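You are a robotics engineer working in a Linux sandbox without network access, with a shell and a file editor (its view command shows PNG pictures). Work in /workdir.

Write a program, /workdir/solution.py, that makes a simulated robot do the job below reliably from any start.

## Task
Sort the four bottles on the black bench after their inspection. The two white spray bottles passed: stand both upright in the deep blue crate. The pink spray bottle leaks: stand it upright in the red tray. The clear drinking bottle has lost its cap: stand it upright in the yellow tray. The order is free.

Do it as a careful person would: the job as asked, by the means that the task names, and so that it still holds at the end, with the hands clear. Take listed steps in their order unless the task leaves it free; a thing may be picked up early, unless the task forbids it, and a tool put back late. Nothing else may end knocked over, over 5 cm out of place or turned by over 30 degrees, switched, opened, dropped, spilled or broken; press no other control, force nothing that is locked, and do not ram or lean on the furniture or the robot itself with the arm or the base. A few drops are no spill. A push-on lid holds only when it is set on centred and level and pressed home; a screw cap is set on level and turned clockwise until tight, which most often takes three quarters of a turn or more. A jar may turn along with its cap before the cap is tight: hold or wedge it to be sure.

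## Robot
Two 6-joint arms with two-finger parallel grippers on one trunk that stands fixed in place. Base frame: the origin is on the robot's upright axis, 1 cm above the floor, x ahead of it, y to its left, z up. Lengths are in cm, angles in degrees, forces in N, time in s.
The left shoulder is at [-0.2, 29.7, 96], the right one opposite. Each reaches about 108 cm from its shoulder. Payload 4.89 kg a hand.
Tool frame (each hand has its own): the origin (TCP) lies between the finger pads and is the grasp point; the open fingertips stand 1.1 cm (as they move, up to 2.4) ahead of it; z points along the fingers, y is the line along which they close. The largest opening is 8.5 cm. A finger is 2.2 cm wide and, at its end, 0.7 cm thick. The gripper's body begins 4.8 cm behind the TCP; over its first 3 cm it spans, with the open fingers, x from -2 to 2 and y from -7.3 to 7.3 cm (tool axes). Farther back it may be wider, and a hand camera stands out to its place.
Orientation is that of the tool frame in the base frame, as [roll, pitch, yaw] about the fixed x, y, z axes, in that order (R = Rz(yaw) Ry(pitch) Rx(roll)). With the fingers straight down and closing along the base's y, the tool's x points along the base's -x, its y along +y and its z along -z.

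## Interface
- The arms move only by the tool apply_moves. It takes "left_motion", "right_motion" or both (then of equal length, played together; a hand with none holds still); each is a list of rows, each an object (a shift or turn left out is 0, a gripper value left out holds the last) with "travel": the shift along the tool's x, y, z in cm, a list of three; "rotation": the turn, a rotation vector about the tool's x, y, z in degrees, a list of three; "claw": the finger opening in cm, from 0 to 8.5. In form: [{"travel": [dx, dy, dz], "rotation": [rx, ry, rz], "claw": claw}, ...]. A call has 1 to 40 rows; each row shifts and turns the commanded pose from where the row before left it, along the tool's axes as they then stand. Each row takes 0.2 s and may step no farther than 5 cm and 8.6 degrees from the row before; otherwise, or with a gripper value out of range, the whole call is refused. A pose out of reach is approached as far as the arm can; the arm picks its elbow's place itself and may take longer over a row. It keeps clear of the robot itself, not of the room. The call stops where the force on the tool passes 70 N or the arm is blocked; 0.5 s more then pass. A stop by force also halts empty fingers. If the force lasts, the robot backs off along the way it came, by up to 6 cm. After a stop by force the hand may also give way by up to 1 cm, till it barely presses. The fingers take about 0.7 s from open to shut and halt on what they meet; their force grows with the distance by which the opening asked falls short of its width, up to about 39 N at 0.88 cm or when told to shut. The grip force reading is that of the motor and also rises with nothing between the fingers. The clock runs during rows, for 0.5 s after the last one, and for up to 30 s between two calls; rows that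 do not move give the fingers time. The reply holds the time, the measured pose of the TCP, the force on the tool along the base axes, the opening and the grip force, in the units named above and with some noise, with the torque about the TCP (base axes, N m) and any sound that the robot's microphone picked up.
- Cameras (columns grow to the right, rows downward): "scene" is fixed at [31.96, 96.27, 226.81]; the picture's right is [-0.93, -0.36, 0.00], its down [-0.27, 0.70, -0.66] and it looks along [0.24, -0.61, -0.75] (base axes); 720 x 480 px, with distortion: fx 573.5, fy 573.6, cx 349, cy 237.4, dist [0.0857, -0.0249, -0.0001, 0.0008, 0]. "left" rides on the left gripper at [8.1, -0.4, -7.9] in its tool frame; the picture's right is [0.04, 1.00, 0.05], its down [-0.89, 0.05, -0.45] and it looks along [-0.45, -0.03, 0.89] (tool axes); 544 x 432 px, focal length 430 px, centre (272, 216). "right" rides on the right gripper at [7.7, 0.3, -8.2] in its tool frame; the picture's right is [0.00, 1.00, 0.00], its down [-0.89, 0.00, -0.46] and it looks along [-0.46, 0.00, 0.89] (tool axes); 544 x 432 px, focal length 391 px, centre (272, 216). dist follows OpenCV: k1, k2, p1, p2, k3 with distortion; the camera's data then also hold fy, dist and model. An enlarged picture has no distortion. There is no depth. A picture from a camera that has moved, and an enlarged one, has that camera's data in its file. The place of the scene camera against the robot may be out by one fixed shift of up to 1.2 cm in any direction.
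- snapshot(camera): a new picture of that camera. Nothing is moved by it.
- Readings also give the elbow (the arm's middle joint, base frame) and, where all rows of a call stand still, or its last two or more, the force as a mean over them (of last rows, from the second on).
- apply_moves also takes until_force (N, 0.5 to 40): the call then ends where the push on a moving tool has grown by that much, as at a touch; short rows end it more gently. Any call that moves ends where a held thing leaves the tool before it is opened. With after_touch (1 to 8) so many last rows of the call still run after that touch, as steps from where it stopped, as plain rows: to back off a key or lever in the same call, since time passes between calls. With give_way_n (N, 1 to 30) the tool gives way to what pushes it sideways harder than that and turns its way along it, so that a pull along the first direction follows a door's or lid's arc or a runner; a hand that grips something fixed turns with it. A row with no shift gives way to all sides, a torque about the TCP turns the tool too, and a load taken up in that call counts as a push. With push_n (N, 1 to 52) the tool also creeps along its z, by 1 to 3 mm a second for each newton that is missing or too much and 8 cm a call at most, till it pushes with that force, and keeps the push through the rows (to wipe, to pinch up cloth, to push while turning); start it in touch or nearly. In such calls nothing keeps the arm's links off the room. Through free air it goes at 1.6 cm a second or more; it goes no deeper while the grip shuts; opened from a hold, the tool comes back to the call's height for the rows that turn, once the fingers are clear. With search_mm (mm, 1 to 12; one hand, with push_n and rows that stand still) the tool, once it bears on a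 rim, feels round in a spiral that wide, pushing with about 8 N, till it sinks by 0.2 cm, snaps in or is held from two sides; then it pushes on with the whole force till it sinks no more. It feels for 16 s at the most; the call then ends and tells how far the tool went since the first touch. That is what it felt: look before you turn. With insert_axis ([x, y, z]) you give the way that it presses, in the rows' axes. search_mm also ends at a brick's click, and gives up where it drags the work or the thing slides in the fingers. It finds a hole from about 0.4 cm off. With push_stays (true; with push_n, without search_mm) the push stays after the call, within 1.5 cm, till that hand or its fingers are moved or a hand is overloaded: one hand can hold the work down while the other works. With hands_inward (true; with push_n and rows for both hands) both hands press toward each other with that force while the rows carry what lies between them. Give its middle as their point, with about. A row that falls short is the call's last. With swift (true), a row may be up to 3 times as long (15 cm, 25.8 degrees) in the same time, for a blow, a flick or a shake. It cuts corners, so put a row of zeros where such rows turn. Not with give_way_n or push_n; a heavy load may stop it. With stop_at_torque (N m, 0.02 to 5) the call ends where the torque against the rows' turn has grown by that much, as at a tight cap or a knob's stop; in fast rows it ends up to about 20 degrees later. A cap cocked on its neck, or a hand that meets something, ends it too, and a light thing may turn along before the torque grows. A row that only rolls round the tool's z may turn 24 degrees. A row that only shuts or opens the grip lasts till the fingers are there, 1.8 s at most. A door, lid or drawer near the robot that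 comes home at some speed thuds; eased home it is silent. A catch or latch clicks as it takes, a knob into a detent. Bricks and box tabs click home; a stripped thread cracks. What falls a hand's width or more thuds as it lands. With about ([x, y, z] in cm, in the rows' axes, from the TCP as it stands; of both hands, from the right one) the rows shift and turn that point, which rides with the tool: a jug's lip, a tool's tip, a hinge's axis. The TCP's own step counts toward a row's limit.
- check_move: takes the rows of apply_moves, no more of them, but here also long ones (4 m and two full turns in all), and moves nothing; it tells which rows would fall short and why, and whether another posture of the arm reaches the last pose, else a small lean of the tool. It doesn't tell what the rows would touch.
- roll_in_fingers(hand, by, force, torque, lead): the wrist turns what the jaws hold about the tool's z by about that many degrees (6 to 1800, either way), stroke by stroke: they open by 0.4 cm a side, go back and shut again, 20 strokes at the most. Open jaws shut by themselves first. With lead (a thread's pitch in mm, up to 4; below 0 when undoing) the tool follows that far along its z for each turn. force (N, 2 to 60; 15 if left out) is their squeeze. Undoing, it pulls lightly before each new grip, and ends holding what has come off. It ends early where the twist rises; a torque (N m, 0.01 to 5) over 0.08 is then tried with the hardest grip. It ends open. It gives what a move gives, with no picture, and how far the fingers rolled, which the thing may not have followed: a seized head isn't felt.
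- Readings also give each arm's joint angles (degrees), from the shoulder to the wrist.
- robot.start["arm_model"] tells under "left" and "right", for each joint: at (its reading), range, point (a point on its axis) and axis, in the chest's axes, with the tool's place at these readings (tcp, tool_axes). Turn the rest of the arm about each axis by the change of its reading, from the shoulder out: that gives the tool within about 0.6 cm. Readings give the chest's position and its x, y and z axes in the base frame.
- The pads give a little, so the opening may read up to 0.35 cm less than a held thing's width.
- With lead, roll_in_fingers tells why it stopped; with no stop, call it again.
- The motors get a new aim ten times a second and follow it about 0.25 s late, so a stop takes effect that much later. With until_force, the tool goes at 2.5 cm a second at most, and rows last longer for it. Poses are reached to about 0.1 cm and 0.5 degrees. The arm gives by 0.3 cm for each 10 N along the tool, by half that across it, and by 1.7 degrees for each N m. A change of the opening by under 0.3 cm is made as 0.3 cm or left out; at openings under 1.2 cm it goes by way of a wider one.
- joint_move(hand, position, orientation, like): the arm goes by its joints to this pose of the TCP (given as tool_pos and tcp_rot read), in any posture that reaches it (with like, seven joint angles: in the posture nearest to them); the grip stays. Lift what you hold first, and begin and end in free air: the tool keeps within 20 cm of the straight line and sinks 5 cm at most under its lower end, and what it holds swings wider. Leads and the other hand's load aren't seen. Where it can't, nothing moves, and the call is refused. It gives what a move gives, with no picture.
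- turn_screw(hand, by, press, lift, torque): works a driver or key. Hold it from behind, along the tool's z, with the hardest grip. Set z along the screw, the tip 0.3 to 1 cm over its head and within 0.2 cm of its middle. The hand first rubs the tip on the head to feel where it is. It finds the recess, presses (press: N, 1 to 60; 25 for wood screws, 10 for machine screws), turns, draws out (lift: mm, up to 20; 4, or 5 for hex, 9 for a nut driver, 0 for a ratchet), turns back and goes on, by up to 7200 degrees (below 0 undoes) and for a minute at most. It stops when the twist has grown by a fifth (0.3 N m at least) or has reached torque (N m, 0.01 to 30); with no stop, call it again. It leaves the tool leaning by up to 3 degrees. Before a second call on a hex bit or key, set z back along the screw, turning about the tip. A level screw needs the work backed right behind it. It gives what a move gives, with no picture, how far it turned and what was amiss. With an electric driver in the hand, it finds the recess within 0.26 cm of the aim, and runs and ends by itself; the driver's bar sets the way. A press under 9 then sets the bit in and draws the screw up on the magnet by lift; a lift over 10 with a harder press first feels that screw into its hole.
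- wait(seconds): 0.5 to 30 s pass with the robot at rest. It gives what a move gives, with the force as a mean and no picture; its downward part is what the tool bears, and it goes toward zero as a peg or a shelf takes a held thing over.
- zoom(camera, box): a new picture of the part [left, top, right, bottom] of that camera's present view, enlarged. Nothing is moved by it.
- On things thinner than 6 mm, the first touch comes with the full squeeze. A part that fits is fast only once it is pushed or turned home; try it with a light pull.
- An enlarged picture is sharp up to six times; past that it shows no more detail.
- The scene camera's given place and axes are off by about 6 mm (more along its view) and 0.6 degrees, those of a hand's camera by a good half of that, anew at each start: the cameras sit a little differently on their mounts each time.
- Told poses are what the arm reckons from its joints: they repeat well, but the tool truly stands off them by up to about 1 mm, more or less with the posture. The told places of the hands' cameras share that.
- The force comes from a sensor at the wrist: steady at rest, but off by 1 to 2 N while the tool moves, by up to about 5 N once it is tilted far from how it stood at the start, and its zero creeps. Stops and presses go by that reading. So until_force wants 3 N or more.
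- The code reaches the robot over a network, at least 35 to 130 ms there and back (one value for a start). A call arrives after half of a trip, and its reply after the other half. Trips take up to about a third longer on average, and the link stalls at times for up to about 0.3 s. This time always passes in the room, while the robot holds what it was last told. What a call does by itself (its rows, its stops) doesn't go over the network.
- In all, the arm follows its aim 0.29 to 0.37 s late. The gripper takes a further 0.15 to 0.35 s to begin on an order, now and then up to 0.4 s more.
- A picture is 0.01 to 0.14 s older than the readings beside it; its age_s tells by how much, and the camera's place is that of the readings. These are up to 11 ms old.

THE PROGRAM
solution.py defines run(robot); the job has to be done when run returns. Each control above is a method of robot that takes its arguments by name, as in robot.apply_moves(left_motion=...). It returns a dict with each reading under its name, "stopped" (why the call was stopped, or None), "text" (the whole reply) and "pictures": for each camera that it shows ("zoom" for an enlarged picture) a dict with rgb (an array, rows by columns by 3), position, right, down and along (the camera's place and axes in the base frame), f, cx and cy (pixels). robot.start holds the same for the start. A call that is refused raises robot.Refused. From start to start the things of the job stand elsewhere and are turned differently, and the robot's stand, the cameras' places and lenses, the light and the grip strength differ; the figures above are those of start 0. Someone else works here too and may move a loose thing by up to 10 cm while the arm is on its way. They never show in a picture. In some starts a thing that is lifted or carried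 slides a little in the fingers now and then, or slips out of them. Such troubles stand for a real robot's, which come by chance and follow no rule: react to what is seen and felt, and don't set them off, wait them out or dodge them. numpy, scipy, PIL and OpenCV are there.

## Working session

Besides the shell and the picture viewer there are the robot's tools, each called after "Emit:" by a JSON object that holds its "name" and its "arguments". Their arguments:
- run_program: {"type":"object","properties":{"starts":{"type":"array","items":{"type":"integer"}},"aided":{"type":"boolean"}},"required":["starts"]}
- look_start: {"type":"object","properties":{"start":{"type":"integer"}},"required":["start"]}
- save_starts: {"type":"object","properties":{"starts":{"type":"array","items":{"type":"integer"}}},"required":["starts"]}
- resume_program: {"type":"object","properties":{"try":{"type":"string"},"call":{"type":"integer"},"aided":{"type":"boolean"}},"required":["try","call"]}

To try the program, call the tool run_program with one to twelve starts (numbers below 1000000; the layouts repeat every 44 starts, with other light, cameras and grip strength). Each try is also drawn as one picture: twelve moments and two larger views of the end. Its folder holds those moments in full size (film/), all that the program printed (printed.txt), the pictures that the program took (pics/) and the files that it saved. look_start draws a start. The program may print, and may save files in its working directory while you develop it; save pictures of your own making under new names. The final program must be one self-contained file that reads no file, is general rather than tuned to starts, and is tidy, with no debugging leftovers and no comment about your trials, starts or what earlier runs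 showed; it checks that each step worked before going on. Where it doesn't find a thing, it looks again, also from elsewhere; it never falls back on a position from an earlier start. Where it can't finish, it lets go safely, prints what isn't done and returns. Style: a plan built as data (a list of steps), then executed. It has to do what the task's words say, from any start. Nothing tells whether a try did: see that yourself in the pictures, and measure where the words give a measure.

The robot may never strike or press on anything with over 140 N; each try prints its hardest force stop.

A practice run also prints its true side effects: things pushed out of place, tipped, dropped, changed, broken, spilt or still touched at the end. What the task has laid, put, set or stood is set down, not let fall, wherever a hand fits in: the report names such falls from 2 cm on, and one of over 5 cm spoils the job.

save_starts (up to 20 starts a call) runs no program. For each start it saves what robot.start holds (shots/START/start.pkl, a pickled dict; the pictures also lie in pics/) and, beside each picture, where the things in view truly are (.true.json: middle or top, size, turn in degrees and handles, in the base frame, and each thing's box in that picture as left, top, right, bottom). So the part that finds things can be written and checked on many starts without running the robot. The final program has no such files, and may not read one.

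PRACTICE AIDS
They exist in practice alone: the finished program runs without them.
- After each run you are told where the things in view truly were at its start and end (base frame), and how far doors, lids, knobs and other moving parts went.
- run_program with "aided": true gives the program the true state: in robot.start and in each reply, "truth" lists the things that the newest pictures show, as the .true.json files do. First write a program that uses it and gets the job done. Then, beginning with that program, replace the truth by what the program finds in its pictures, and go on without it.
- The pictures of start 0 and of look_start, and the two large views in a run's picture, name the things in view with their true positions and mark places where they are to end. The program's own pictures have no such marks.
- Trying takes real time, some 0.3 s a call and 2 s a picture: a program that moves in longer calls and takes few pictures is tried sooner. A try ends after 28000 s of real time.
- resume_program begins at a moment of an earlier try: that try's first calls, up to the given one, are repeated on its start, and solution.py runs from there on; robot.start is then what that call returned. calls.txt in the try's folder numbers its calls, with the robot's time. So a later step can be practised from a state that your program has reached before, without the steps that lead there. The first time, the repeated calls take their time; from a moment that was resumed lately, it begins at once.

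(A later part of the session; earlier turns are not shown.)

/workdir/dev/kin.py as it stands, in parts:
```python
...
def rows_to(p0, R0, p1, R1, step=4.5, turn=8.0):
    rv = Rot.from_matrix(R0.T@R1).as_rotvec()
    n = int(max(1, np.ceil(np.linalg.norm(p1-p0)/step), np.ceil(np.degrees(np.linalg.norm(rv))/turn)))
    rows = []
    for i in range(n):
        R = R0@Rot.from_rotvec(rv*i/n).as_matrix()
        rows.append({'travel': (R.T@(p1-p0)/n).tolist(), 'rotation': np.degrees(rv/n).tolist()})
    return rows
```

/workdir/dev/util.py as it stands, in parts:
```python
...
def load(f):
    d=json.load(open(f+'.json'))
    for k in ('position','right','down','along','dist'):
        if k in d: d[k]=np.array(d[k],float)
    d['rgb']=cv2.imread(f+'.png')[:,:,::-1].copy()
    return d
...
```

```bash
cd /workdir; cat > dev/p0_head.py <<'E'
"""Sort four inspected bottles into a crate and two trays.

The bench is surveyed with all three cameras and shape models are fitted to the
pictures. From that a plan is built as a list of steps and executed. Every step
checks its outcome; when the bench is not as expected, the plan is built anew.

Lengths are in cm, angles in degrees, forces in N. A tool pose is
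[x, y, z, azimuth, tilt]: the fingers point along the azimuth, by the tilt below
level, and close along a level line.
"""
from dataclasses import dataclass, field, replace

import cv2
import numpy as np
from scipy.sparse import csr_matrix
from scipy.sparse.csgraph import dijkstra
from scipy.spatial import cKDTree
from scipy.spatial.transform import Rotation

PINK = "pink spray bottle"
WHITE_ORANGE = "white spray bottle with the orange collar"
WHITE_TEAL = "white spray bottle with the teal collar"
CLEAR = "clear drinking bottle"
CRATE, RED_TRAY, YELLOW_TRAY = "blue crate", "red tray", "yellow tray"

GOALS = {WHITE_ORANGE: CRATE, WHITE_TEAL: CRATE, PINK: RED_TRAY, CLEAR: YELLOW_TRAY}
CONTAINERS = (CRATE, RED_TRAY, YELLOW_TRAY)
HANDS = ("left", "right")

# Nominal length, width and height; the fit to the pictures scales them.
SIZES = {PINK: (10.5, 5.8, 27.0), WHITE_ORANGE: (10.5, 5.8, 27.0), WHITE_TEAL: (10.5, 5.8, 27.0),
         CLEAR: (6.4, 6.4, 21.3), CRATE: (40.0, 30.0, 18.0),
         RED_TRAY: (20.0, 15.0, 5.5), YELLOW_TRAY: (20.0, 15.0, 5.5)}
CONTAINER_FLOOR = 0.5
UP = np.array([0.0, 0.0, 1.0])


class Setback(Exception):
    """A step did not work out, or the bench is not as the plan assumed."""


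def wrap(angle):
    return (angle + 180.0) % 360.0 - 180.0


def heading(angle):
    """Level unit vectors for compass angles."""
    angle = np.radians(angle)
    return np.stack([np.cos(angle), np.sin(angle), np.zeros_like(angle)], -1)


def bearing(vector):
    return np.degrees(np.arctan2(vector[..., 1], vector[..., 0]))


def dot(a, b):
    return np.sum(a * b, -1)


def norm(a):
    return np.linalg.norm(a, axis=-1)


def upright(yaw):
    """The axes of a thing that stands, turned by yaw."""
    return np.column_stack([heading(yaw), heading(yaw + 90.0), UP])


@dataclass
class Thing:
    """A bottle or container: the middle of its foot and its axes (x toward a nozzle)."""
    name: str
    foot: np.ndarray
    axes: np.ndarray
    scale: np.ndarray = field(default_factory=lambda: np.ones(3))

    @property
    def yaw(self):
        return float(bearing(self.axes[:, 0]))

    @property
    def lean(self):
        return float(np.degrees(np.arccos(np.clip(self.axes[2, 2], -1, 1))))

    @property
    def size(self):
        return self.scale * SIZES[self.name]

    def to_base(self, points):
        return (np.asarray(points) * self.scale) @ self.axes.T + self.foot

    def to_own(self, points):
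        return (np.asarray(points) - self.foot) @ self.axes


E
cat > dev/p1_motion.py <<'E'
# ---------------------------------------------------------------- arms and paths

JOINT_LOW = np.array([-100.0, -42.0, 14.0, -55.0, 22.0, -165.0])
JOINT_HIGH = np.array([100.0, 85.0, 150.0, 235.0, 158.0, 165.0])
WRIST_RADIUS_MIN = 20.0
POSE_METRIC = np.array([1.0, 1.0, 1.0, 0.35, 0.35])


def tool_axes(poses):
    """The tool's x, y and z axes at these poses."""
    tilt = np.radians(poses[..., 4:5])
    z = heading(poses[..., 3]) * np.cos(tilt) - UP * np.sin(tilt)
    y = heading(poses[..., 3] + 90.0)
    return np.cross(y, z), y, z


def tool_frame(pose):
    return np.column_stack(tool_axes(pose))


def backed(pose, distance):
    """The pose drawn back along the fingers."""
    return shifted(pose, -distance * tool_axes(pose)[2])


def shifted(pose, shift):
    result = np.array(pose, float)
    result[..., :3] += shift
    return result


def line(start, end, spacing=2.0):
    count = int(np.ceil(norm((end - start) * POSE_METRIC) / spacing))
    return np.linspace(start, end, max(count, 1) + 1)


def hand_spheres(gap):
    """Spheres (x, y, z, radius) in the tool frame that cover wrist, gripper and camera."""
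    body = [(0, 0, z, 4.3) for z in (-27, -23, -19, -15, -11.5)]
    body += [(0, 0, -8, 3.4), (8, 0, -8.3, 2.5), (5.3, 0, -11, 1.6), (-5, 0, -8.5, 2.3)]
    finger = [(0.35, 1.0, 1.1), (0.45, -1.0, 1.2), (1.6, -3.2, 1.8), (1.9, -5.8, 2.1)]
    return np.array(body + [(0, side * (gap / 2 + out), z, radius)
                            for side in (-1, 1) for out, z, radius in finger], float)


def bottle_spheres(bottle):
    """Spheres in the base frame that cover a bottle."""
    if bottle.name == CLEAR:
        spheres = [(0, 0, z, 3.5) for z in (2.2, 5.5, 9, 12.5)] + [(0, 0, 17, 2.3)]
    else:
        spheres = [(x, 0, z, 3.2) for x in (-2.5, 2.5) for z in (2, 5.5, 9.5)]
        spheres += [(0, 0, 14, 3.4), (0, 0, 19, 2.0), (4, 0, 22, 2.0), (4, 0, 25.5, 2.0), (-2.5, 0, 24.5, 2.3)]
    spheres = np.array(spheres, float)
    return np.column_stack([bottle.to_base(spheres[:, :3]), spheres[:, 3]])


def in_tool(spheres, pose):
    return np.column_stack([(spheres[:, :3] - pose[:3]) @ tool_frame(pose), spheres[:, 3]])


def block(middle, yaw, half, rounding=0.0):
    """An upright box with rounded edges, as a row of an obstacle table."""
    return [*middle, *heading(yaw)[:2], *(np.asarray(half) - rounding), rounding]


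def thing_blocks(thing):
    """The boxes that cover a bottle or the walls of a container."""
    length, width, height = thing.size
    if thing.name in CONTAINERS:
        wall = 1.4 if thing.name == CRATE else 0.2
        parts = [((s * (length / 2 - wall), 0, height / 2), (wall, width / 2, height / 2), 0) for s in (-1, 1)]
        parts += [((0, s * (width / 2 - wall), height / 2), (length / 2, wall, height / 2), 0) for s in (-1, 1)]
        return [block(thing.foot + thing.axes @ middle, thing.yaw, half) for middle, half, _ in parts]
    if thing.name == CLEAR:
        parts = [((0, 0, 7), (3.2, 3.2, 10), 3.2), ((0, 0, 18), (1.7, 1.7, 4), 1.7)]
    else:
        parts = [((0, 0, 5.5), (5.3, 2.9, 8), 2.3), ((0, 0, 14), (3.2, 2.3, 3), 2.0),
                 ((0, 0, 20), (1.7, 1.7, 4.5), 1.7), ((0.85, 0, 24.7), (5, 1.3, 2.3), 0.5),
                 ((4.1, 0, 22), (0.7, 0.7, 2.4), 0.3)]
    return [block(thing.to_base(middle), thing.yaw, half * thing.scale, rounding)
            for middle, half, rounding in parts]


def block_distance(points, blocks):
    """The distance of each point to the nearest of the boxes."""
    points, blocks = np.asarray(points, np.float32), np.asarray(blocks, np.float32)
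    dx, dy, dz = (points[..., k, None] - blocks[:, k] for k in range(3))
    u = np.maximum(np.abs(dx * blocks[:, 3] + dy * blocks[:, 4]) - blocks[:, 5], 0)
    v = np.maximum(np.abs(dy * blocks[:, 3] - dx * blocks[:, 4]) - blocks[:, 6], 0)
    w = np.maximum(np.abs(dz) - blocks[:, 7], 0)
    return (np.sqrt(u * u + v * v + w * w) - blocks[:, 8]).min(-1)


def sphere_gap(first, second):
    """The least gap between two sets of spheres, for each pose."""
    a, b = first[..., :3], second[..., :3]
    square = dot(a, a)[..., :, None] + dot(b, b)[..., None, :] - 2 * a @ np.swapaxes(b, -1, -2)
    return (np.sqrt(np.maximum(square, 0)) - first[..., :, None, 3] - second[..., None, :, 3]).min((-1, -2))


# The robot's mast, head and mounting plate, and the limit of the free floor on its right.
FIXED_BLOCKS = [block((-6, 0, 115), 0, (5, 5, 40), 5), block((0, 0, 157), 0, (13, 13, 15), 3),
                block((3, 0, 78), 0, (15, 56, 8)), block((0, -140, 120), 0, (45, 50, 120))]


class Arm:
    """Closed-form kinematics of one arm in its elbow-up posture."""

    def __init__(self, hand, start):
        model = start["arm_model"][hand]
        points, axes = np.array(model["point"]), np.array(model["axis"])
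        self.side = 1.0 if hand == "left" else -1.0
        self.base = np.array(start["chest position"]) + points[0]
        self.shoulder_offset = norm(points[1] - points[0])
        self.upper = norm(np.cross(points[3] - points[1], axes[1]))
        self.fore = norm(np.cross(points[4] - points[3], axes[1]))
        self.offset = abs((points[5] - points[0]) @ axes[1])
        self.wrist = abs((points[6] - points[5]) @ axes[5])
        self.tool = abs((np.array(model["tcp"]) - points[5]) @ axes[6])

    def around(self, outward, radius, height, tilt, turn=0.0):
        """A pose by its angle (away from the other arm) and distance from this arm's base."""
        azimuth = self.side * outward
        x, y, _ = self.base + radius * heading(azimuth)
        return np.array([x, y, self.base[2] + height, azimuth + self.side * turn, tilt])

    def facing(self, poses):
        """The same poses, with the azimuth counted from the side that faces away from the base."""
        poses = np.array(poses, float)
        radial = bearing(poses[..., :3] - self.base)
        poses[..., 3] = radial + wrap(poses[..., 3] - radial)
        return poses

    def solve(self, poses, tool_spheres):
        """For each pose: joint angles, their slack to the limits, and spheres on links and tool."""
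        x, y, z = tool_axes(poses)
        hub = poses[:, :3] - self.tool * z - self.base
        radius = norm(hub[:, :2])
        swing = bearing(hub) + self.side * np.degrees(np.arcsin(self.offset / np.maximum(radius, self.offset)))
        ahead, inward = heading(swing), heading(swing - self.side * 90.0)
        link = self.side * np.cross(inward, z)
        link /= np.maximum(norm(link), 1e-9)[:, None]
        wrist = hub - self.wrist * link - self.offset * inward
        bend = np.arccos(np.clip((dot(wrist, wrist) - self.upper ** 2 - self.fore ** 2)
                                 / (2 * self.upper * self.fore), -1, 1))
        lean = (np.arctan2(dot(wrist, ahead), wrist[:, 2])
                - np.arctan2(self.fore * np.sin(bend), self.upper + self.fore * np.cos(bend)))
        pitch = np.degrees(lean + bend - np.arctan2(-link[:, 2], dot(link, ahead)))
        roll = np.arctan2(self.side * dot(x, np.cross(z, link)), -dot(x, link))
        joints = np.column_stack([wrap(-self.side * swing), np.degrees(lean), np.degrees(bend),
                                  wrap(pitch - 100.0) + 100.0,
                                  np.degrees(np.arccos(np.clip(dot(z, inward), -1, 1))), np.degrees(roll)])
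        slack = np.minimum(joints - JOINT_LOW, JOINT_HIGH - joints).min(1)
        slack = np.minimum(slack, 3 * (radius - WRIST_RADIUS_MIN))

        elbow = self.upper * (ahead * np.sin(lean)[:, None] + UP * np.cos(lean)[:, None])
        links = [(elbow * part + self.shoulder_offset * inward, size)
                 for part, size in ((0, 7), (0.2, 6.5), (0.4, 5.5), (0.6, 5.5), (0.8, 6.5), (1, 7.5))]
        links += [(0 * elbow, 7.5), (elbow + 7 * inward, 6.5), (elbow, 6.5)]
        links += [(elbow + (wrist - elbow) * part, 4.8) for part in np.linspace(0.15, 0.9, 7)]
        links += [(wrist + step * inward, 4.4) for step in (-2, 2.5, 7.5)]
        links += [(wrist + self.offset * inward + step * link, 4.4) for step in (-2.5, 1.5, 5.5)]
        arm = np.stack([np.column_stack([centre + self.base, np.full(len(poses), size)])
                        for centre, size in links], 1)
        tool = np.empty((len(poses), len(tool_spheres), 4))
        tool[..., :3] = poses[:, None, :3] + tool_spheres[:, :3] @ np.stack([x, y, z], 1)
        tool[..., 3] = tool_spheres[:, 3]
        return joints, slack, arm, tool

    def spheres(self, pose, gap=8.5):
        _, _, arm, tool = self.solve(pose[None], hand_spheres(gap))
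        return np.vstack([arm[0], tool[0]])


@dataclass
class Space:
    """What one arm, with what its hand holds, has to keep clear of."""
    arm: Arm
    blocks: list
    other_arm: np.ndarray
    tool_spheres: np.ndarray

    def clearance(self, poses):
        """The room to spare at each pose; below zero where it collides or is out of reach."""
        poses = np.asarray(poses)
        _, slack, arm, tool = self.arm.solve(poses.reshape(-1, 5), self.tool_spheres)
        room = np.where(slack < 0, -1.0, 1.5 + slack / 3)
        good = slack >= 0
        if good.any():
            arm, tool = arm[good], tool[good]
            spheres = np.concatenate([arm[:, 2:6], arm[:, 7:], tool], 1)
            room[good] = np.min([room[good],
                                 (block_distance(spheres[..., :3], self.blocks) - spheres[..., 3]).min(1),
                                 sphere_gap(spheres, self.other_arm) - 4.0,
                                 sphere_gap(tool[:, 3:], arm[:, :15])], 0)
        return room.reshape(poses.shape[:-1])

    def path(self, start, goal, wanted=5.0):
        """Waypoints from start to goal that keep the wanted room where they can, or None."""
        ends = self.clearance(np.array([start, goal]))
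        least = min(1.0, ends.min() - 0.2)

        def strain(room):
            return 1.0 + 12.0 * np.clip(1.0 - room / wanted, 0, None) ** 2

        def cost(a, b):
            room = self.clearance(line(a, b))
            if room.min() < least:
                return np.inf
            return 2.0 + norm((b - a) * POSE_METRIC) * strain(room).mean()

        if ends[1] < 0:
            return None
        if cost(start, goal) < 3.0 + 1.1 * norm((goal - start) * POSE_METRIC):
            return [start, goal]
        for count, spread in ((900, 1.0), (4000, 1.8)):
            nodes = self._samples(start, goal, count, spread)
            room = self.clearance(nodes)
            keep = np.r_[True, True, room[2:] > max(least, 0.5)]
            route = self._search(nodes[keep], strain(room[keep]), cost)
            if route is not None:
                return self._straightened(route, cost)
        return None

    def _samples(self, start, goal, count, spread):
        random = np.random.default_rng(count)
        above = [shifted(end, UP * rise) for end in (start, goal) for rise in range(3, 34, 3)]
        nodes = start + random.uniform(-0.1, 1.1, (count, 1)) * (goal - start)
        nodes[:, :2] += random.normal(0, 11 * spread, (count, 2))
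        nodes[:, 2] += random.uniform(-4, 30, count)
        nodes[:, 3] += random.uniform(0, 1, count) ** 2 * (bearing(nodes[:, :3] - self.arm.base) - nodes[:, 3])
        nodes[:, 3] += random.normal(0, 12 * spread, count)
        return np.vstack([start, goal, above, nodes])

    @staticmethod
    def _search(nodes, strain, cost):
        """The cheapest route from node 0 to node 1; an edge is checked only once it is needed."""
        count = len(nodes)
        scaled = nodes * POSE_METRIC
        near = cKDTree(scaled).query(scaled, min(16, count))[1]
        pairs = np.column_stack([np.repeat(np.arange(count), near.shape[1]), near.ravel()])
        first, second = np.unique(np.sort(pairs[pairs[:, 0] != pairs[:, 1]]), axis=0).T
        weights = 2.0 + norm(scaled[first] - scaled[second]) * (strain[first] + strain[second]) * 0.55
        unchecked = {pair: k for k, pair in enumerate(zip(first, second))}
        for _ in range(400):
            graph = csr_matrix((weights, (first, second)), (count, count))
            total, before = dijkstra(graph, directed=False, indices=1, return_predecessors=True)
            if not np.isfinite(total[0]):
                return None
            route = [0]
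            while route[-1] != 1:
                route.append(before[route[-1]])
            fresh = [pair for pair in map(tuple, np.sort(np.column_stack([route[:-1], route[1:]])))
                     if pair in unchecked]
            if not fresh:
                return nodes[route]
            for pair in fresh:
                weights[unchecked.pop(pair)] = cost(*nodes[list(pair)])
        return None

    @staticmethod
    def _straightened(route, cost):
        best = [(0.0, [route[0]])]
        for pose in route[1:]:
            best.append(min(((total + cost(way[-1], pose), way + [pose]) for total, way in best),
                            key=lambda option: option[0]))
        return best[-1][1]


def motion_rows(position, frame, waypoints, stride):
    """Rows for apply_moves that lead from the measured pose through the waypoints, eased at corners."""
    rows = []
    for start, end in zip(waypoints[:-1], waypoints[1:]):
        length = max(norm((end - start)[:3]), norm((end - start)[3:]) / 1.7)
        steps = np.convolve(np.ones(max(int(np.ceil(length / stride)), 1)), np.ones(3))
        for part in np.cumsum(steps) / steps.sum():
            pose = start + part * (end - start)
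            turn = Rotation.from_matrix(frame.T @ tool_frame(pose)).as_rotvec(degrees=True)
            turn *= min(1.0, 8.5 / max(norm(turn), 1e-9))
            rows.append({"travel": (frame.T @ (pose[:3] - position)).tolist(), "rotation": turn.tolist()})
            position, frame = pose[:3], frame @ Rotation.from_rotvec(turn, degrees=True).as_matrix()
    return rows


E
cat > dev/t_ik.py <<'E'
import pickle,time
exec(open('/workdir/dev/p0_head.py').read()+open('/workdir/dev/p1_motion.py').read())
d=pickle.load(open('/workdir/shots/0/start.pkl','rb'))
L,R=Arm('left',d),Arm('right',d)
print(vars(L),vars(R))
np.set_printoptions(precision=1,suppress=True)
print(L.solve(np.array([[42,12,130,-46,45],[40,13,113,-46,30],[26.8,18.9,135.2,-50,27.]]),hand_spheres(8.5))[:2],'[9.8, -27.4, 0.0, 106.9, 118.4, 65.6, -27.3] [1.2, -32.5, 0.0, 144.4, 162.8, 52.0, -26.3]')
print(R.solve(np.array([[80,-22,118,55,45],[53.39,-11.13,122.43,0,45.]]),hand_spheres(8.5))[:2],'[-6.7, 20.8, 0.0, 76.4, 123.0, 51.6, -52.6] [27.5, -7.1, 0.0, 104.9, 139.6, 109.0, 20.4]')
for P in [L.around(o,r,h,t) for o in (-30,0,30,60) for r,h,t in ((36,49,88),(55,54,68))]:
    sp=Space(L,FIXED_BLOCKS,R.spheres(R.around(0,36,49,88)),hand_spheres(8.5))
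    print(P,L.solve(P[None],hand_spheres(8.5))[:2],sp.clearance(P))
t=time.time();sp.clearance(np.tile(P,(1000,1)));print(time.time()-t)
t=time.time();sp.clearance(np.tile(P,(10,1)));print(time.time()-t)
E
python3 dev/t_ik.py
```

```text
{'side': 1.0, 'base': array([ 5.98, 42.  , 96.02]), 'shoulder_offset': np.float64(13.801220960480272), 'upper': np.float64(42.5021078062952), 'fore': np.float64(39.202266125712605), 'offset': np.float64(13.397818000000003), 'wrist': np.float64(9.999671999999999), 'tool': np.float64(24.204465000000003)} {'side': -1.0, 'base': array([  5.98, -42.  ,  96.02]), 'shoulder_offset': np.float64(13.795948680681587), 'upper': np.float64(42.503965103886955), 'fore': np.float64(39.20557820228509), 'offset': np.float64(13.401633), 'wrist': np.float64(10.003764), 'tool': np.float64(24.213112000000002)}
(array([[   9.6,  -27.4,  107. ,  118.4,   65.2,  -27.5],
       [   1.5,  -32.6,  144.3,  162.7,   52.6,  -26.1],
       [ -46.6,  -57.1,   98.5,   28.7,   27.7, -104.3]]), array([ 14.6,   5.7, -31.3])) [9.8, -27.4, 0.0, 106.9, 118.4, 65.6, -27.3] [1.2, -32.5, 0.0, 144.4, 162.8, 52.0, -26.3]
(array([[ -6.7,  20.9,  76.3, 122.6,  51.5, -52.7],
       [ 27.5,  -7. , 104.8, 139.3, 109.1,  20.2]]), array([29.5, 35. ])) [-6.7, 20.8, 0.0, 76.4, 123.0, 51.6, -52.6] [27.5, -7.1, 0.0, 104.9, 139.6, 109.0, 20.4]
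[ 37.2  24.  145.  -30.   88. ] (array([[  7.6,  -3. ,  42.1,  40.9,  89.2, -22.4]]), array([28.1])) 9.070585803587047
[ 53.6  14.5 150.  -30.   68. ] (array([[ 13. ,  16.5,  18.5,  56.2,  83.7, -15.8]]), array([4.5])) 3.007238783054504
[ 42.  42. 145.   0.  88.] (array([[-22.4,  -3. ,  42.1,  40.9,  89.2, -22.4]]), array([28.1])) 9.022237777709961
[ 61.  42. 150.   0.  68.] (array([[-17. ,  16.5,  18.5,  56.2,  83.7, -15.8]]), array([4.5])) 3.0072387830544764
[ 37.2  60.  145.   30.   88. ] (array([[-52.4,  -3. ,  42.1,  40.9,  89.2, -22.4]]), array([28.1])) 9.070585803586603
[ 53.6  69.5 150.   30.   68. ] (array([[-47. ,  16.5,  18.5,  56.2,  83.7, -15.8]]), array([4.5])) 3.007238783054504
[ 24.   73.2 145.   60.   88. ] (array([[-82.4,  -3. ,  42.1,  40.9,  89.2, -22.4]]), array([17.6])) 7.365971171792059
[ 33.5  89.6 150.   60.   68. ] (array([[-77. ,  16.5,  18.5,  56.2,  83.7, -15.8]]), array([4.5])) 3.007238783054504
0.036643028259277344
0.0009095668792724609
```

```bash
cd /workdir; cat > dev/p3_plan.py <<'E'
# ---------------------------------------------------------------- planning

TILTS = np.array([28.0, 36.0, 45.0, 55.0, 67.0, 82.0])
TILT_MERIT = np.array([-0.7, -0.25, 0.0, 0.0, -0.1, -0.2])
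AZIMUTHS = np.arange(-180.0, 180.0, 15.0)
PAD_AHEAD = 0.7       # the middle of the shut pads lies this far ahead of the TCP
STAND_OFF = 10.0      # the hand comes in, and leaves, straight over this distance
OPEN_GAP = 7.0
RELEASE_GAP = 6.0
AMPLE_ROOM = 3.5
LIFT = 5.0


def grip_point(bottle):
    """A spray bottle is held by the flat sides of its head, the clear one by its neck."""
    return bottle.to_base((0.0, 0.0, 19.8) if bottle.name == CLEAR else (0.0, 0.0, 25.0))


def grip_pose(point, azimuth, tilt):
    azimuth = np.asarray(azimuth, float)[..., None]
    pose = np.zeros(np.broadcast_shapes(np.shape(point)[:-1], azimuth.shape[:-1]) + (5,))
    pose[..., :3], pose[..., 3:4], pose[..., 4] = point, azimuth, tilt
    return backed(pose, PAD_AHEAD)


def grip_azimuths(bottle):
    return AZIMUTHS if bottle.name == CLEAR else bottle.yaw + np.array([0.0, 180.0])


@dataclass
class Bench:
    """The bench top: its height, the direction from its front to its back, and both edges."""
    height: float
    facing: float
    front: float
    back: float
    bare: np.ndarray = None      # places with bare top all round
    clutter: list = field(default_factory=list)

    def blocks(self):
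        inward = heading(self.facing)
        top = block(inward * (self.front + 50) + UP * (self.height - 25), self.facing, (50, 300, 25))
        curtain = block(inward * (self.back + 26) + UP * 150, self.facing, (20, 300, 150))
        return [top, curtain] + self.clutter


@dataclass
class Move:
    """One bottle taken by one hand to a container, or to a bare spot if container is None."""
    bottle: str
    hand: str
    azimuth: float
    tilt: float
    container: str
    spot: np.ndarray
    end_azimuth: float
    merit: float


class Planner:
    """Chooses hands, grips, spots and their order for one state of the bench."""

    def __init__(self, arms, rests, bench, things):
        self.arms, self.rests, self.bench, self.things = arms, rests, bench, things

    def space(self, hand, tool_spheres, without=None, other_pose=None, bench_top=True):
        other = HANDS[1 - HANDS.index(hand)]
        blocks = FIXED_BLOCKS + self.bench.blocks()[0 if bench_top else 1:]
        blocks += [b for name, thing in self.things.items() if name != without for b in thing_blocks(thing)]
        other_pose = self.rests[other] if other_pose is None else other_pose
        return Space(self.arms[hand], blocks, self.arms[other].spheres(other_pose), tool_spheres)

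    def container_at(self, foot, margin=0.0):
        for name in CONTAINERS:
            thing = self.things.get(name)
            if thing and np.all(np.abs(thing.to_own(foot)[:2]) < thing.size[:2] / 2 - margin):
                return name
        return None

    def is_sorted(self, name):
        bottle = self.things.get(name)
        return bool(bottle) and bottle.lean < 8 and self.container_at(bottle.foot, 2.0) == GOALS[name]

    def rise_at(self, container):
        """How far a bottle is raised to clear this container's rim, or the bench."""
        return self.things[container].size[2] + 3.5 if container else LIFT

    def spots(self, container):
        if container is None:
            return self.bench.bare
        thing = self.things[container]
        if container == CRATE:
            along, across = thing.size[:2] / 2 - 10.0
            places = [(x * along, y * across) for x in (-1, -0.7, 0.7, 1) for y in (-1, 0, 1)]
        else:
            places = [(0, 0), (-2, 0), (2, 0)]
        return np.array([thing.foot + thing.axes @ (x, y, CONTAINER_FLOOR) for x, y in places])

    def room_at(self, hand, bottle, feet, azimuths, container, tilts=TILTS):
        """The room for taking or leaving the bottle, by tilt, foot and azimuth."""
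        arm = self.arms[hand]
        model = replace(bottle, foot=np.zeros(3), axes=np.eye(3))
        cover = np.vstack([bottle_spheres(model), bottle_spheres(replace(model, axes=upright(180.0)))[-3:]])
        empty = self.space(hand, hand_spheres(OPEN_GAP), bottle.name)
        rise = self.rise_at(container)
        rooms = []
        for tilt in tilts:
            load = in_tool(cover, grip_pose(grip_point(model), 0.0, tilt))
            laden = self.space(hand, np.vstack([hand_spheres(3.0), load]), bottle.name, bench_top=False)
            poses = arm.facing(grip_pose(feet[:, None] + grip_point(model), azimuths, tilt))
            room = laden.clearance(shifted(poses, UP * rise))
            for space, shift, back in ((laden, 1.0, 0), (laden, rise / 2, 0), (empty, 0, 0),
                                       (empty, 0, STAND_OFF / 2), (empty, 0, STAND_OFF)):
                good = room > 0
                room[good] = np.minimum(room[good], space.clearance(backed(shifted(poses[good], UP * shift), back)))
            sideways = np.abs(poses[..., 3] - bearing(poses[..., :3] - arm.base))
            merit = (np.minimum(room, AMPLE_ROOM) + 0.05 * np.minimum(room, 8.0) - 0.4 * (sideways / 90.0) ** 2
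                     + np.interp(tilt, TILTS, TILT_MERIT))
            rooms.append(np.where(room > 0.3, merit, -np.inf))
        return np.array(rooms)

    def grips(self, hand, bottle):
        """The merit of each grip on a bottle where it stands, by tilt and azimuth."""
        return self.room_at(hand, bottle, bottle.foot[None], grip_azimuths(bottle),
                            self.container_at(bottle.foot))[:, 0]

    def best_move(self, hand, bottle, grips, container, places):
        """The best pair of a grip and a place that has a way between them, or None."""
        merit = np.minimum(grips.max(1)[:, None, None], places) + 0.1 * (grips.max(1)[:, None, None] + places)
        merit /= 1.2
        for _ in range(4):
            tilt, spot, turn = np.unravel_index(np.argmax(merit), merit.shape)
            if not np.isfinite(merit[tilt, spot, turn]):
                break
            move = Move(bottle.name, hand, grip_azimuths(bottle)[np.argmax(grips[tilt])], TILTS[tilt],
                        container, self.spots(container)[spot], AZIMUTHS[turn], merit[tilt, spot, turn])
            if self.has_way(move):
                return move
            merit[tilt] = -np.inf
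        return None

    def has_way(self, move):
        bottle, arm = self.things[move.bottle], self.arms[move.hand]
        start = arm.facing(grip_pose(grip_point(bottle), move.azimuth, move.tilt))
        end = arm.facing(grip_pose(grip_point(bottle) - bottle.foot + move.spot, move.end_azimuth, move.tilt))
        spheres = np.vstack([hand_spheres(3.0), in_tool(bottle_spheres(bottle), start)])
        return self.space(move.hand, spheres, move.bottle).path(
            shifted(start, UP * self.rise_at(self.container_at(bottle.foot))),
            shifted(end, UP * self.rise_at(move.container))) is not None

    def after(self, move):
        bottle = self.things[move.bottle]
        moved = replace(bottle, foot=move.spot, axes=upright(bottle.yaw + move.end_azimuth - move.azimuth))
        return Planner(self.arms, self.rests, self.bench, {**self.things, move.bottle: moved})

    def route(self, name, relay=True):
        """The moves that bring a bottle home: one, or two with a change of hands on the bench."""
        bottle, goal = self.things[name], GOALS[name]
        grips = {hand: self.grips(hand, bottle) for hand in HANDS}
        places = {hand: self.room_at(hand, bottle, self.spots(goal), AZIMUTHS, goal) for hand in HANDS}
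        options = []
        for hand in sorted(HANDS, key=lambda h: -np.minimum(grips[h].max(1), places[h].max((1, 2))).max()):
            move = self.best_move(hand, bottle, grips[hand], goal, places[hand])
            if move:
                options.append((move.merit + 1.5, [move]))
                break
        if relay and len(self.bench.bare) and not (options and options[0][0] > AMPLE_ROOM - 0.3):
            for giver, taker in (HANDS, HANDS[::-1]):
                moves = self.relay(bottle, giver, grips[giver], taker, places[taker])
                if moves:
                    options.append((min(move.merit for move in moves), moves))
        return max(options, key=lambda option: option[0])[1] if options else None

    def relay(self, bottle, giver, grips, taker, places):
        if not (np.isfinite(grips.max()) and np.isfinite(places.max())):
            return None
        onward = self.room_at(taker, bottle, self.bench.bare, AZIMUTHS, None)
        onward = np.minimum(onward, places.max((1, 2))[:, None, None]).max(0)
        if bottle.name == CLEAR:
            onward = onward.max(1, keepdims=True)
        else:
            onward = np.maximum(onward, np.roll(onward, len(AZIMUTHS) // 2, 1))
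        stops = np.minimum(self.room_at(giver, bottle, self.bench.bare, AZIMUTHS, None), onward)
        first = self.best_move(giver, bottle, grips, None, stops)
        second = first and self.after(first).route(bottle.name, relay=False)
        return [first] + second if second else None

    def order(self, names, tries=8):
        """Moves for as many of these bottles as can be reached, in the order with most room."""
        best, best_rank = [], (0, -np.inf)
        for count, moves in enumerate(self._orders(names)):
            rank = (len({move.bottle for move in moves}), min((move.merit for move in moves), default=0))
            if rank > best_rank:
                best, best_rank = moves, rank
            if best_rank >= (len(names), 2.0) or count >= tries:
                break
        return best

    def _orders(self, names):
        routes = [route for route in map(self.route, names) if route]
        if not routes:
            yield []
        for route in sorted(routes, key=lambda moves: len(moves) - min(move.merit for move in moves)):
            planner = self
            for move in route:
                planner = planner.after(move)
            for rest in planner._orders([name for name in names if name != route[0].bottle]):
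                yield route + rest


E
cat > dev/truth.py <<'E'
def truth_things(lst, prev=None):
    """dev only: the truth list as Things"""
    def mk(name,t):
        yaw=t['yaw']+(180 if name in (PINK,WHITE_ORANGE,WHITE_TEAL) else 0)
        foot=np.array([*t['centre'][:2],t['foot_top_z'][0]])
        if name in (PINK,WHITE_ORANGE,WHITE_TEAL): foot=foot-0.28*heading(yaw)
        th=Thing(name,foot,upright(yaw))
        if name==CRATE: th.scale=np.array(t['size'])/SIZES[CRATE]
        th.tilt=t['tilt']
        return th
    out={}
    groups={'spray bottle':[PINK,WHITE_ORANGE,WHITE_TEAL],'parts tray':[RED_TRAY,YELLOW_TRAY],'grey tote':[CRATE],'water bottle':[CLEAR]}
    for k,names in groups.items():
        ts=[t for t in lst if t['name']==k]
        if len(ts)==len(names):
            for n,t in zip(names,ts): out[n]=mk(n,t)
        elif prev:
            import itertools
            ns=min(itertools.combinations(names,len(ts)),key=lambda c:sum(norm(prev[n].foot[:2]-t['centre'][:2]) for n,t in zip(c,ts)))
            for n,t in zip(ns,ts): out[n]=mk(n,t)
    return out
def truth_bench(th):
    P=np.array([t.foot for t in th.values()])
    def width(a):
        d=P@heading(float(a));return np.ptp(d)
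    a=min(range(-20,60),key=width) if th[CRATE].foot[1]>65 else 0
    d=P@heading(float(a));mid=(d.max()+d.min())/2 if np.ptp(d)>45 else d.min()+22
    b=Bench(P[0,2],float(a),mid-31,mid+31)
    g=np.array([heading(float(a))*u+heading(a+90.)*v+UP*b.height for u in np.arange(b.front+10,b.back-9,5) for v in np.arange(-40,25,5)])
    blocks=[k for n in CONTAINERS for k in [block(th[n].foot,th[n].yaw,th[n].size/2)]]
    g=g[(block_distance(g,blocks)>7)&~((g@heading(float(a))<b.front+32)&(g@heading(a+90.)<-20))]
    b.bare=g
    return b
E
cat > dev/t_plan.py <<'E'
import pickle,time,json,sys
exec(''.join(open(f'/workdir/dev/{p}.py').read() for p in ('p0_head','p1_motion','p3_plan','truth')))
short={PINK:'pink',WHITE_ORANGE:'oran',WHITE_TEAL:'teal',CLEAR:'clear'}
for s in map(int,sys.argv[1:]):
    d=pickle.load(open(f'/workdir/shots/{s}/start.pkl','rb'))
    th=truth_things(json.load(open(f'/workdir/shots/{s}/pics/000_scene.true.json'))['things'])
    arms={h:Arm(h,d) for h in HANDS}
    rests={h:arms[h].around(20,36,44,88) for h in HANDS}
    t=time.time()
    ms=Planner(arms,rests,truth_bench(th),th).order(list(GOALS))
    print(s,f'{time.time()-t:.0f}s',' | '.join(f'{short[m.bottle]} {m.hand[0]} t{m.tilt:.0f} a{wrap(m.azimuth):.0f}>{m.end_azimuth:.0f} {"" if m.container else "RELAY"} {m.merit:.1f}' for m in ms),flush=True)
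E
export OMP_NUM_THREADS=1 OPENBLAS_NUM_THREADS=1; python3 dev/t_plan.py $(seq 0 16) > /tmp/a & python3 dev/t_plan.py $(seq 17 33) > /tmp/b; wait; cat /tmp/a /tmp/b
```

```text
0 9s pink r t45 a-26>0  3.5 | clear r t55 a15>60  3.7 | teal r t55 a-17>-15 RELAY 3.7 | teal l t55 a-15>0  3.7 | oran l t45 a44>0  2.3
1 39s oran r t67 a23>75 RELAY 3.7 | oran l t55 a-105>0  3.7 | clear l t36 a0>-45 RELAY 3.4 | clear r t55 a45>-15  3.7 | pink r t55 a49>90  3.7 | teal r t55 a-58>-105 RELAY 1.5 | teal l t36 a-105>0  1.5
2 12s pink r t67 a76>-15  2.6 | teal r t45 a32>-15 RELAY 2.7 | teal l t45 a-15>-30  3.7 | oran l t28 a-81>-30  2.0 | clear r t36 a0>45  3.4
3 20s pink l t45 a9>-30  3.7 | clear r t36 a45>0  2.8 | teal l t55 a-41>15  1.5 | oran l t45 a-78>15  3.1
4 2s teal l t45 a-73>0  3.7 | clear l t45 a-30>-30  3.7 | pink r t45 a48>15  3.4 | oran l t55 a15>0  2.7
5 3s clear l t45 a-30>-30  3.7 | oran l t55 a-86>-15  3.4 | pink r t45 a58>45  2.5 | teal l t36 a-123>-30  2.0
6 9s clear l t45 a-15>-30  3.7 | pink r t45 a30>30  2.9 | teal r t55 a52>90 RELAY 3.7 | teal l t45 a-90>0  3.7 | oran r t55 a83>-105 RELAY 2.0 | oran l t45 a-105>0  2.0
7 4s clear l t55 a30>0  3.7 | pink l t28 a-40>0  0.2 | teal l t55 a20>30  3.7
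8 2s clear l t55 a-45>-45  3.7 | oran l t45 a-52>-15  3.6 | pink r t45 a-29>-45  3.6 | teal l t45 a-18>-30  2.3
9 7s oran l t55 a-55>0  3.7 | teal r t67 a19>-60 RELAY 1.2 | teal l t45 a-60>0  3.2 | pink l t45 a-43>-75  3.6 | clear r t36 a30>0  3.4
10 14s oran l t45 a17>15  3.7 | pink r t55 a42>-45  3.5 | clear l t36 a-30>-30  3.4 | teal r t55 a17>-90 RELAY 1.5 | teal l t28 a-90>-15  1.5
11 3s pink r t55 a-12>90  3.6 | oran l t28 a-80>0  2.9 | clear r t45 a15>45  3.6 | teal l t45 a-64>0  3.5
12 22s clear l t45 a-45>-45  3.7 | teal r t55 a7>15 RELAY 2.4 | teal l t45 a15>0  3.8 | oran r t55 a-89>-15 RELAY 3.5 | oran l t36 a-15>-15  3.5 | pink r t45 a16>15  1.8
13 2s oran l t55 a27>45  3.7 | teal l t55 a71>45  3.6 | clear l t36 a45>-30  3.1 | pink l t55 a-67>60  2.6
14 3s oran l t67 a-129>-15  2.7 | pink r t36 a41>-15  3.0 | teal l t36 a-21>15  3.4 | clear r t36 a30>45  3.4
15 5s clear l t45 a-15>-45  3.7 | oran l t36 a-21>0  3.2 | pink r t55 a6>30  2.5 | teal r t55 a-13>-60 RELAY 3.5 | teal l t45 a-60>15  3.5
16 2s teal l t45 a-64>15  3.7 | clear l t45 a-30>-30  3.7 | pink r t36 a40>45  3.3 | oran l t36 a-111>0  2.6
17 10s clear r t45 a90>45  3.5 | oran r t55 a-86>-15 RELAY 3.6 | oran l t45 a-15>-15  3.7 | pink r t36 a71>45  2.3
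18 2s oran l t55 a-30>-15  3.7 | teal l t67 a14>15  3.2 | clear l t36 a0>-45  3.2 | pink r t45 a54>-60  2.9
19 2s teal l t55 a-13>0  3.7 | clear l t55 a-15>-30  3.7 | pink r t55 a-72>-30  3.5 | oran l t28 a33>-30  2.0
20 2s clear l t55 a-15>-45  3.7 | pink r t55 a2>-15  3.7 | teal l t55 a-89>-15  3.6 | oran l t45 a-64>-15  2.3
21 7s clear r t55 a30>0  3.7 | oran r t36 a-79>60  3.3 | teal l t55 a13>0  3.0 | pink r t55 a14>0  3.6
22 23s clear l t36 a-15>-30  3.4 | teal l t55 a-123>0  2.8 | oran l t36 a-56>30  2.2 | pink l t67 a7>-90 RELAY 3.1 | pink r t45 a90>0  3.5
23 8s teal l t36 a-10>0  3.5 | oran r t55 a73>-30 RELAY 3.6 | oran l t45 a-30>-30  3.7 | clear r t45 a45>45  3.6 | pink r t36 a-58>15  1.9
24 10s teal r t36 a6>30  2.6 | pink r t45 a-9>-30  2.2 | clear r t28 a-15>45  2.2 | oran r t55 a50>-30 RELAY 1.8 | oran l t45 a-30>15  1.8
25 8s clear l t45 a-30>-30  3.7 | oran l t45 a18>-15  3.1 | pink r t55 a6>-15  3.7
26 8s teal l t45 a-92>0  3.6 | clear r t28 a30>0  3.0 | oran l t45 a-35>15  2.7 | pink l t55 a-25>-75  3.6
27 7s clear r t55 a60>45  3.6 | pink r t45 a48>-45  3.0 | oran r t55 a20>75 RELAY 3.8 | oran l t45 a-105>0  3.7 | teal r t55 a60>-105 RELAY 2.1 | teal l t28 a-105>-30  2.1
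28 16s clear l t55 a-15>-15  3.7 | pink r t55 a19>0  3.7 | oran r t67 a31>15 RELAY 1.0 | oran l t45 a15>-15  3.7 | teal l t45 a-41>0  3.7
29 4s oran l t45 a-17>0  3.7 | pink r t55 a1>-45  3.6 | teal r t55 a-15>-90 RELAY 2.4 | teal l t45 a-90>15  2.4 | clear r t28 a15>30  3.0
30 6s pink r t55 a-14>-15  3.6 | teal l t36 a-91>0  3.0 | oran r t55 a-6>-30 RELAY 3.5 | oran l t36 a-30>-15  3.5 | clear r t45 a45>60  3.7
31 16s clear l t55 a-30>-45  3.7 | oran r t82 a-77>-30 RELAY 3.3 | oran l t45 a-30>-15  3.7 | teal r t67 a20>-60 RELAY 1.8 | teal l t28 a-60>-15  1.6 | pink r t55 a-11>45  3.5
32 4s teal l t45 a-102>-15  3.7 | pink r t45 a0>-15  3.1 | clear r t36 a-30>45  3.4 | oran r t55 a-55>-60 RELAY 3.4 | oran l t36 a-60>-15  3.4
33 5s oran l t45 a-62>0  3.7 | pink r t55 a-13>60  3.6 | clear l t45 a0>-30  3.6
```

```bash
cd /workdir; cat > dev/aided1.py <<'E'
import pickle, time
class Job:
    def __init__(self, robot):
        self.robot, self.r = robot, robot.start
        self.arms = {h: Arm(h, robot.start) for h in HANDS}
        self.rests = {h: self.arms[h].around(20, 36, 44, 88) for h in HANDS}
        self.things = truth_things(robot.start['truth'])
        self.bench = truth_bench(self.things)
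        self.log = []
    def frame(self, hand):
        return Rotation.from_euler('xyz', self.r[hand + '_tcp_rot'], degrees=True).as_matrix()
    def pose(self, hand):
        f = self.frame(hand); az = bearing(f[:, 1]) - 90
        return self.arms[hand].facing([*self.r[hand + '_tool_pos'], az, np.degrees(np.arctan2(-f[2, 2], f[:, 2] @ heading(az)))])
    def call(self, hand, rows, **kw):
        self.r = r = self.robot.apply_moves(**{hand + '_motion': rows}, **kw)
        extra = [l for l in r['text'].split('\n') if not l.startswith(('left_', 'right_', 'chest', 'clock', 'truth', 'stops so')) and 'joints allow' not in l and 'as much as was asked' not in l]
        if extra: print('   !!', r['clock'], extra)
        return r['stopped']
    def go(self, hand, way, stride=4.5, **kw):
        rows = motion_rows(np.array(self.r[hand + '_tool_pos']), self.frame(hand), [self.pose(hand)] + list(way), stride)
        for k in range(0, len(rows), 40):
            if self.call(hand, rows[k:k + 40], **kw):
                if kw: return True
                raise Setback('stopped')
    def planner(self): return Planner(self.arms, self.rests, self.bench, self.things)
    def travel(self, hand, goal, spheres=None, without=None, stride=4.5):
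        other = HANDS[1 - HANDS.index(hand)]
        sp = self.planner().space(hand, hand_spheres(self.r[hand + '_finger_gap']) if spheres is None else spheres, without, self.pose(other))
        way = sp.path(self.pose(hand), goal)
        if way is None: raise Setback('no way %s' % sp.clearance(np.array([self.pose(hand), goal])))
        self.go(hand, way[1:], stride)
    def snap(self, cam, tag):
        s = self.robot.snapshot(camera=cam)
        if cam == 'scene':
            new = truth_things(s['truth'], self.things)
            for n, t in new.items():
                o = self.things[n]
                if n != self.held and (norm(t.foot - o.foot) > 0.25 or abs(wrap(t.yaw - o.yaw)) > 2): print('   MOVED', tag, n, o.foot.round(1), t.foot.round(1), round(wrap(t.yaw - o.yaw)), 'tilt', t.tilt)
            self.things.update(new)
        p = dict(s['pictures'][cam]); p['rgb'] = cv2.imencode('.png', p['rgb'])[1]
        self.log.append(dict(cam=cam, tag=tag, pic=p, held=self.held, r={k: v for k, v in self.r.items() if k not in ('pictures', 'truth', 'arm_model')}, truth=s['truth'],
                             things={n: (t.foot, t.yaw, t.scale, t.tilt) for n, t in self.things.items()}))
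    def look(self, hand, tag, name):
        self.snap('scene', tag); self.snap(hand, tag)
        b = self.things[name]; p = self.pose(hand)
        off = (grip_point(b) - backed(p, -PAD_AHEAD)[:3]) @ upright(p[3])
        print('  ', tag, self.r['clock'], 'off', off.round(1), 'tilt', b.tilt, 'h %.1f' % (b.foot[2] - self.bench.height), 'gap', self.r[hand + '_finger_gap'], 'g', self.r[hand + '_grip_force'], 'Fz', self.r[hand + '_wrist_force'][2])
    held = None
    def do(self, m):
        hand, arm = m.hand, self.arms[m.hand]
        other = HANDS[1 - HANDS.index(hand)]
        print(m.bottle, hand, m.tilt, round(wrap(m.azimuth - self.things[m.bottle].yaw)), m.container)
        if norm(self.pose(other) - self.rests[other]) > 3: self.travel(other, self.rests[other])
        b = self.things[m.bottle]
        g = arm.facing(grip_pose(grip_point(b), m.azimuth, m.tilt))
        self.call(hand, [{'claw': OPEN_GAP}])
        self.travel(hand, backed(g, STAND_OFF))
        for tag, nxt in (('standoff', backed(g, 5)), ('half', g), ('at', None)):
            self.look(hand, tag, b.name)
            if norm(self.things[b.name].foot - b.foot) > 0.5: raise Setback('moved')
            if nxt is not None: self.go(hand, [nxt], 2)
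        self.held = b.name
        self.call(hand, [{'claw': 0}, {}])
        load = np.vstack([hand_spheres(3), in_tool(bottle_spheres(b), g)])
        pl = self.planner()
        try:
            self.go(hand, [shifted(g, UP * pl.rise_at(pl.container_at(b.foot)))], 2)
            self.look(hand, 'lifted', b.name)
            e = arm.facing(grip_pose(grip_point(b) - b.foot + m.spot, m.end_azimuth, m.tilt))
            c0 = m.container and self.things[m.container].foot
            self.travel(hand, shifted(e, UP * pl.rise_at(m.container)), load, b.name, 3)
            self.look(hand, 'over', b.name)
            if m.container and norm(self.things[m.container].foot - c0) > 0.5:
                e = shifted(e, self.things[m.container].foot - c0)
                self.travel(hand, shifted(e, UP * pl.rise_at(m.container)), load, b.name, 3)
            self.go(hand, [shifted(e, UP * 4)], 2)
            self.go(hand, [shifted(e, -UP * 2)], 1, until_force=4)
            self.look(hand, 'down', b.name)
        except Setback:
            self.look(hand, 'trouble', b.name)
            self.r = self.robot.wait(seconds=2)
            self.look(hand, 'trouble2', b.name)
            raise
        self.held = None
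        self.call(hand, [{'claw': RELEASE_GAP}])
        self.go(hand, [backed(self.pose(hand), STAND_OFF)], 3)
        self.look(hand, 'left', b.name)
    def run(self):
        for h in HANDS:
            self.travel(h, self.rests[h])
        for h, angles in (('left', (55, 10, -35)), ('right', (-55, -20, 15))):
            for k, a in enumerate(angles):
                for rr, hh, t in ((36, 49, 88), (54, 53, 68))[::1 if k % 2 == 0 else -1]:
                    try:
                        self.travel(h, self.arms[h].around(a, rr, hh, t)); self.snap(h, 'survey')
                    except Setback as e: print('survey', h, a, e)
            self.travel(h, self.rests[h])
        self.snap('scene', 'survey')
        for _ in range(5):
            pl = self.planner()
            todo = [n for n in GOALS if not pl.is_sorted(n) and self.things[n].tilt < 10]
            try:
                for m in pl.order(todo, 2): self.do(m)
                break
            except Setback as e:
                print('SETBACK', e)
                self.held = None
                for h in HANDS: self.call(h, [{'claw': OPEN_GAP}])
        print('sorted', [self.planner().is_sorted(n) and self.things[n].tilt < 5 for n in GOALS])
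def run(robot):
    j = Job(robot)
    try: j.run()
    finally: pickle.dump(dict(log=j.log, start={k: v for k, v in robot.start.items()}), open('log.pkl', 'wb'))
E
cat dev/{p0_head,p1_motion,p3_plan,truth,aided1}.py > solution.py; df -h /workdir | tail -1
```

```text
/dev/vda        252G  1.6G   80G   2% /
```

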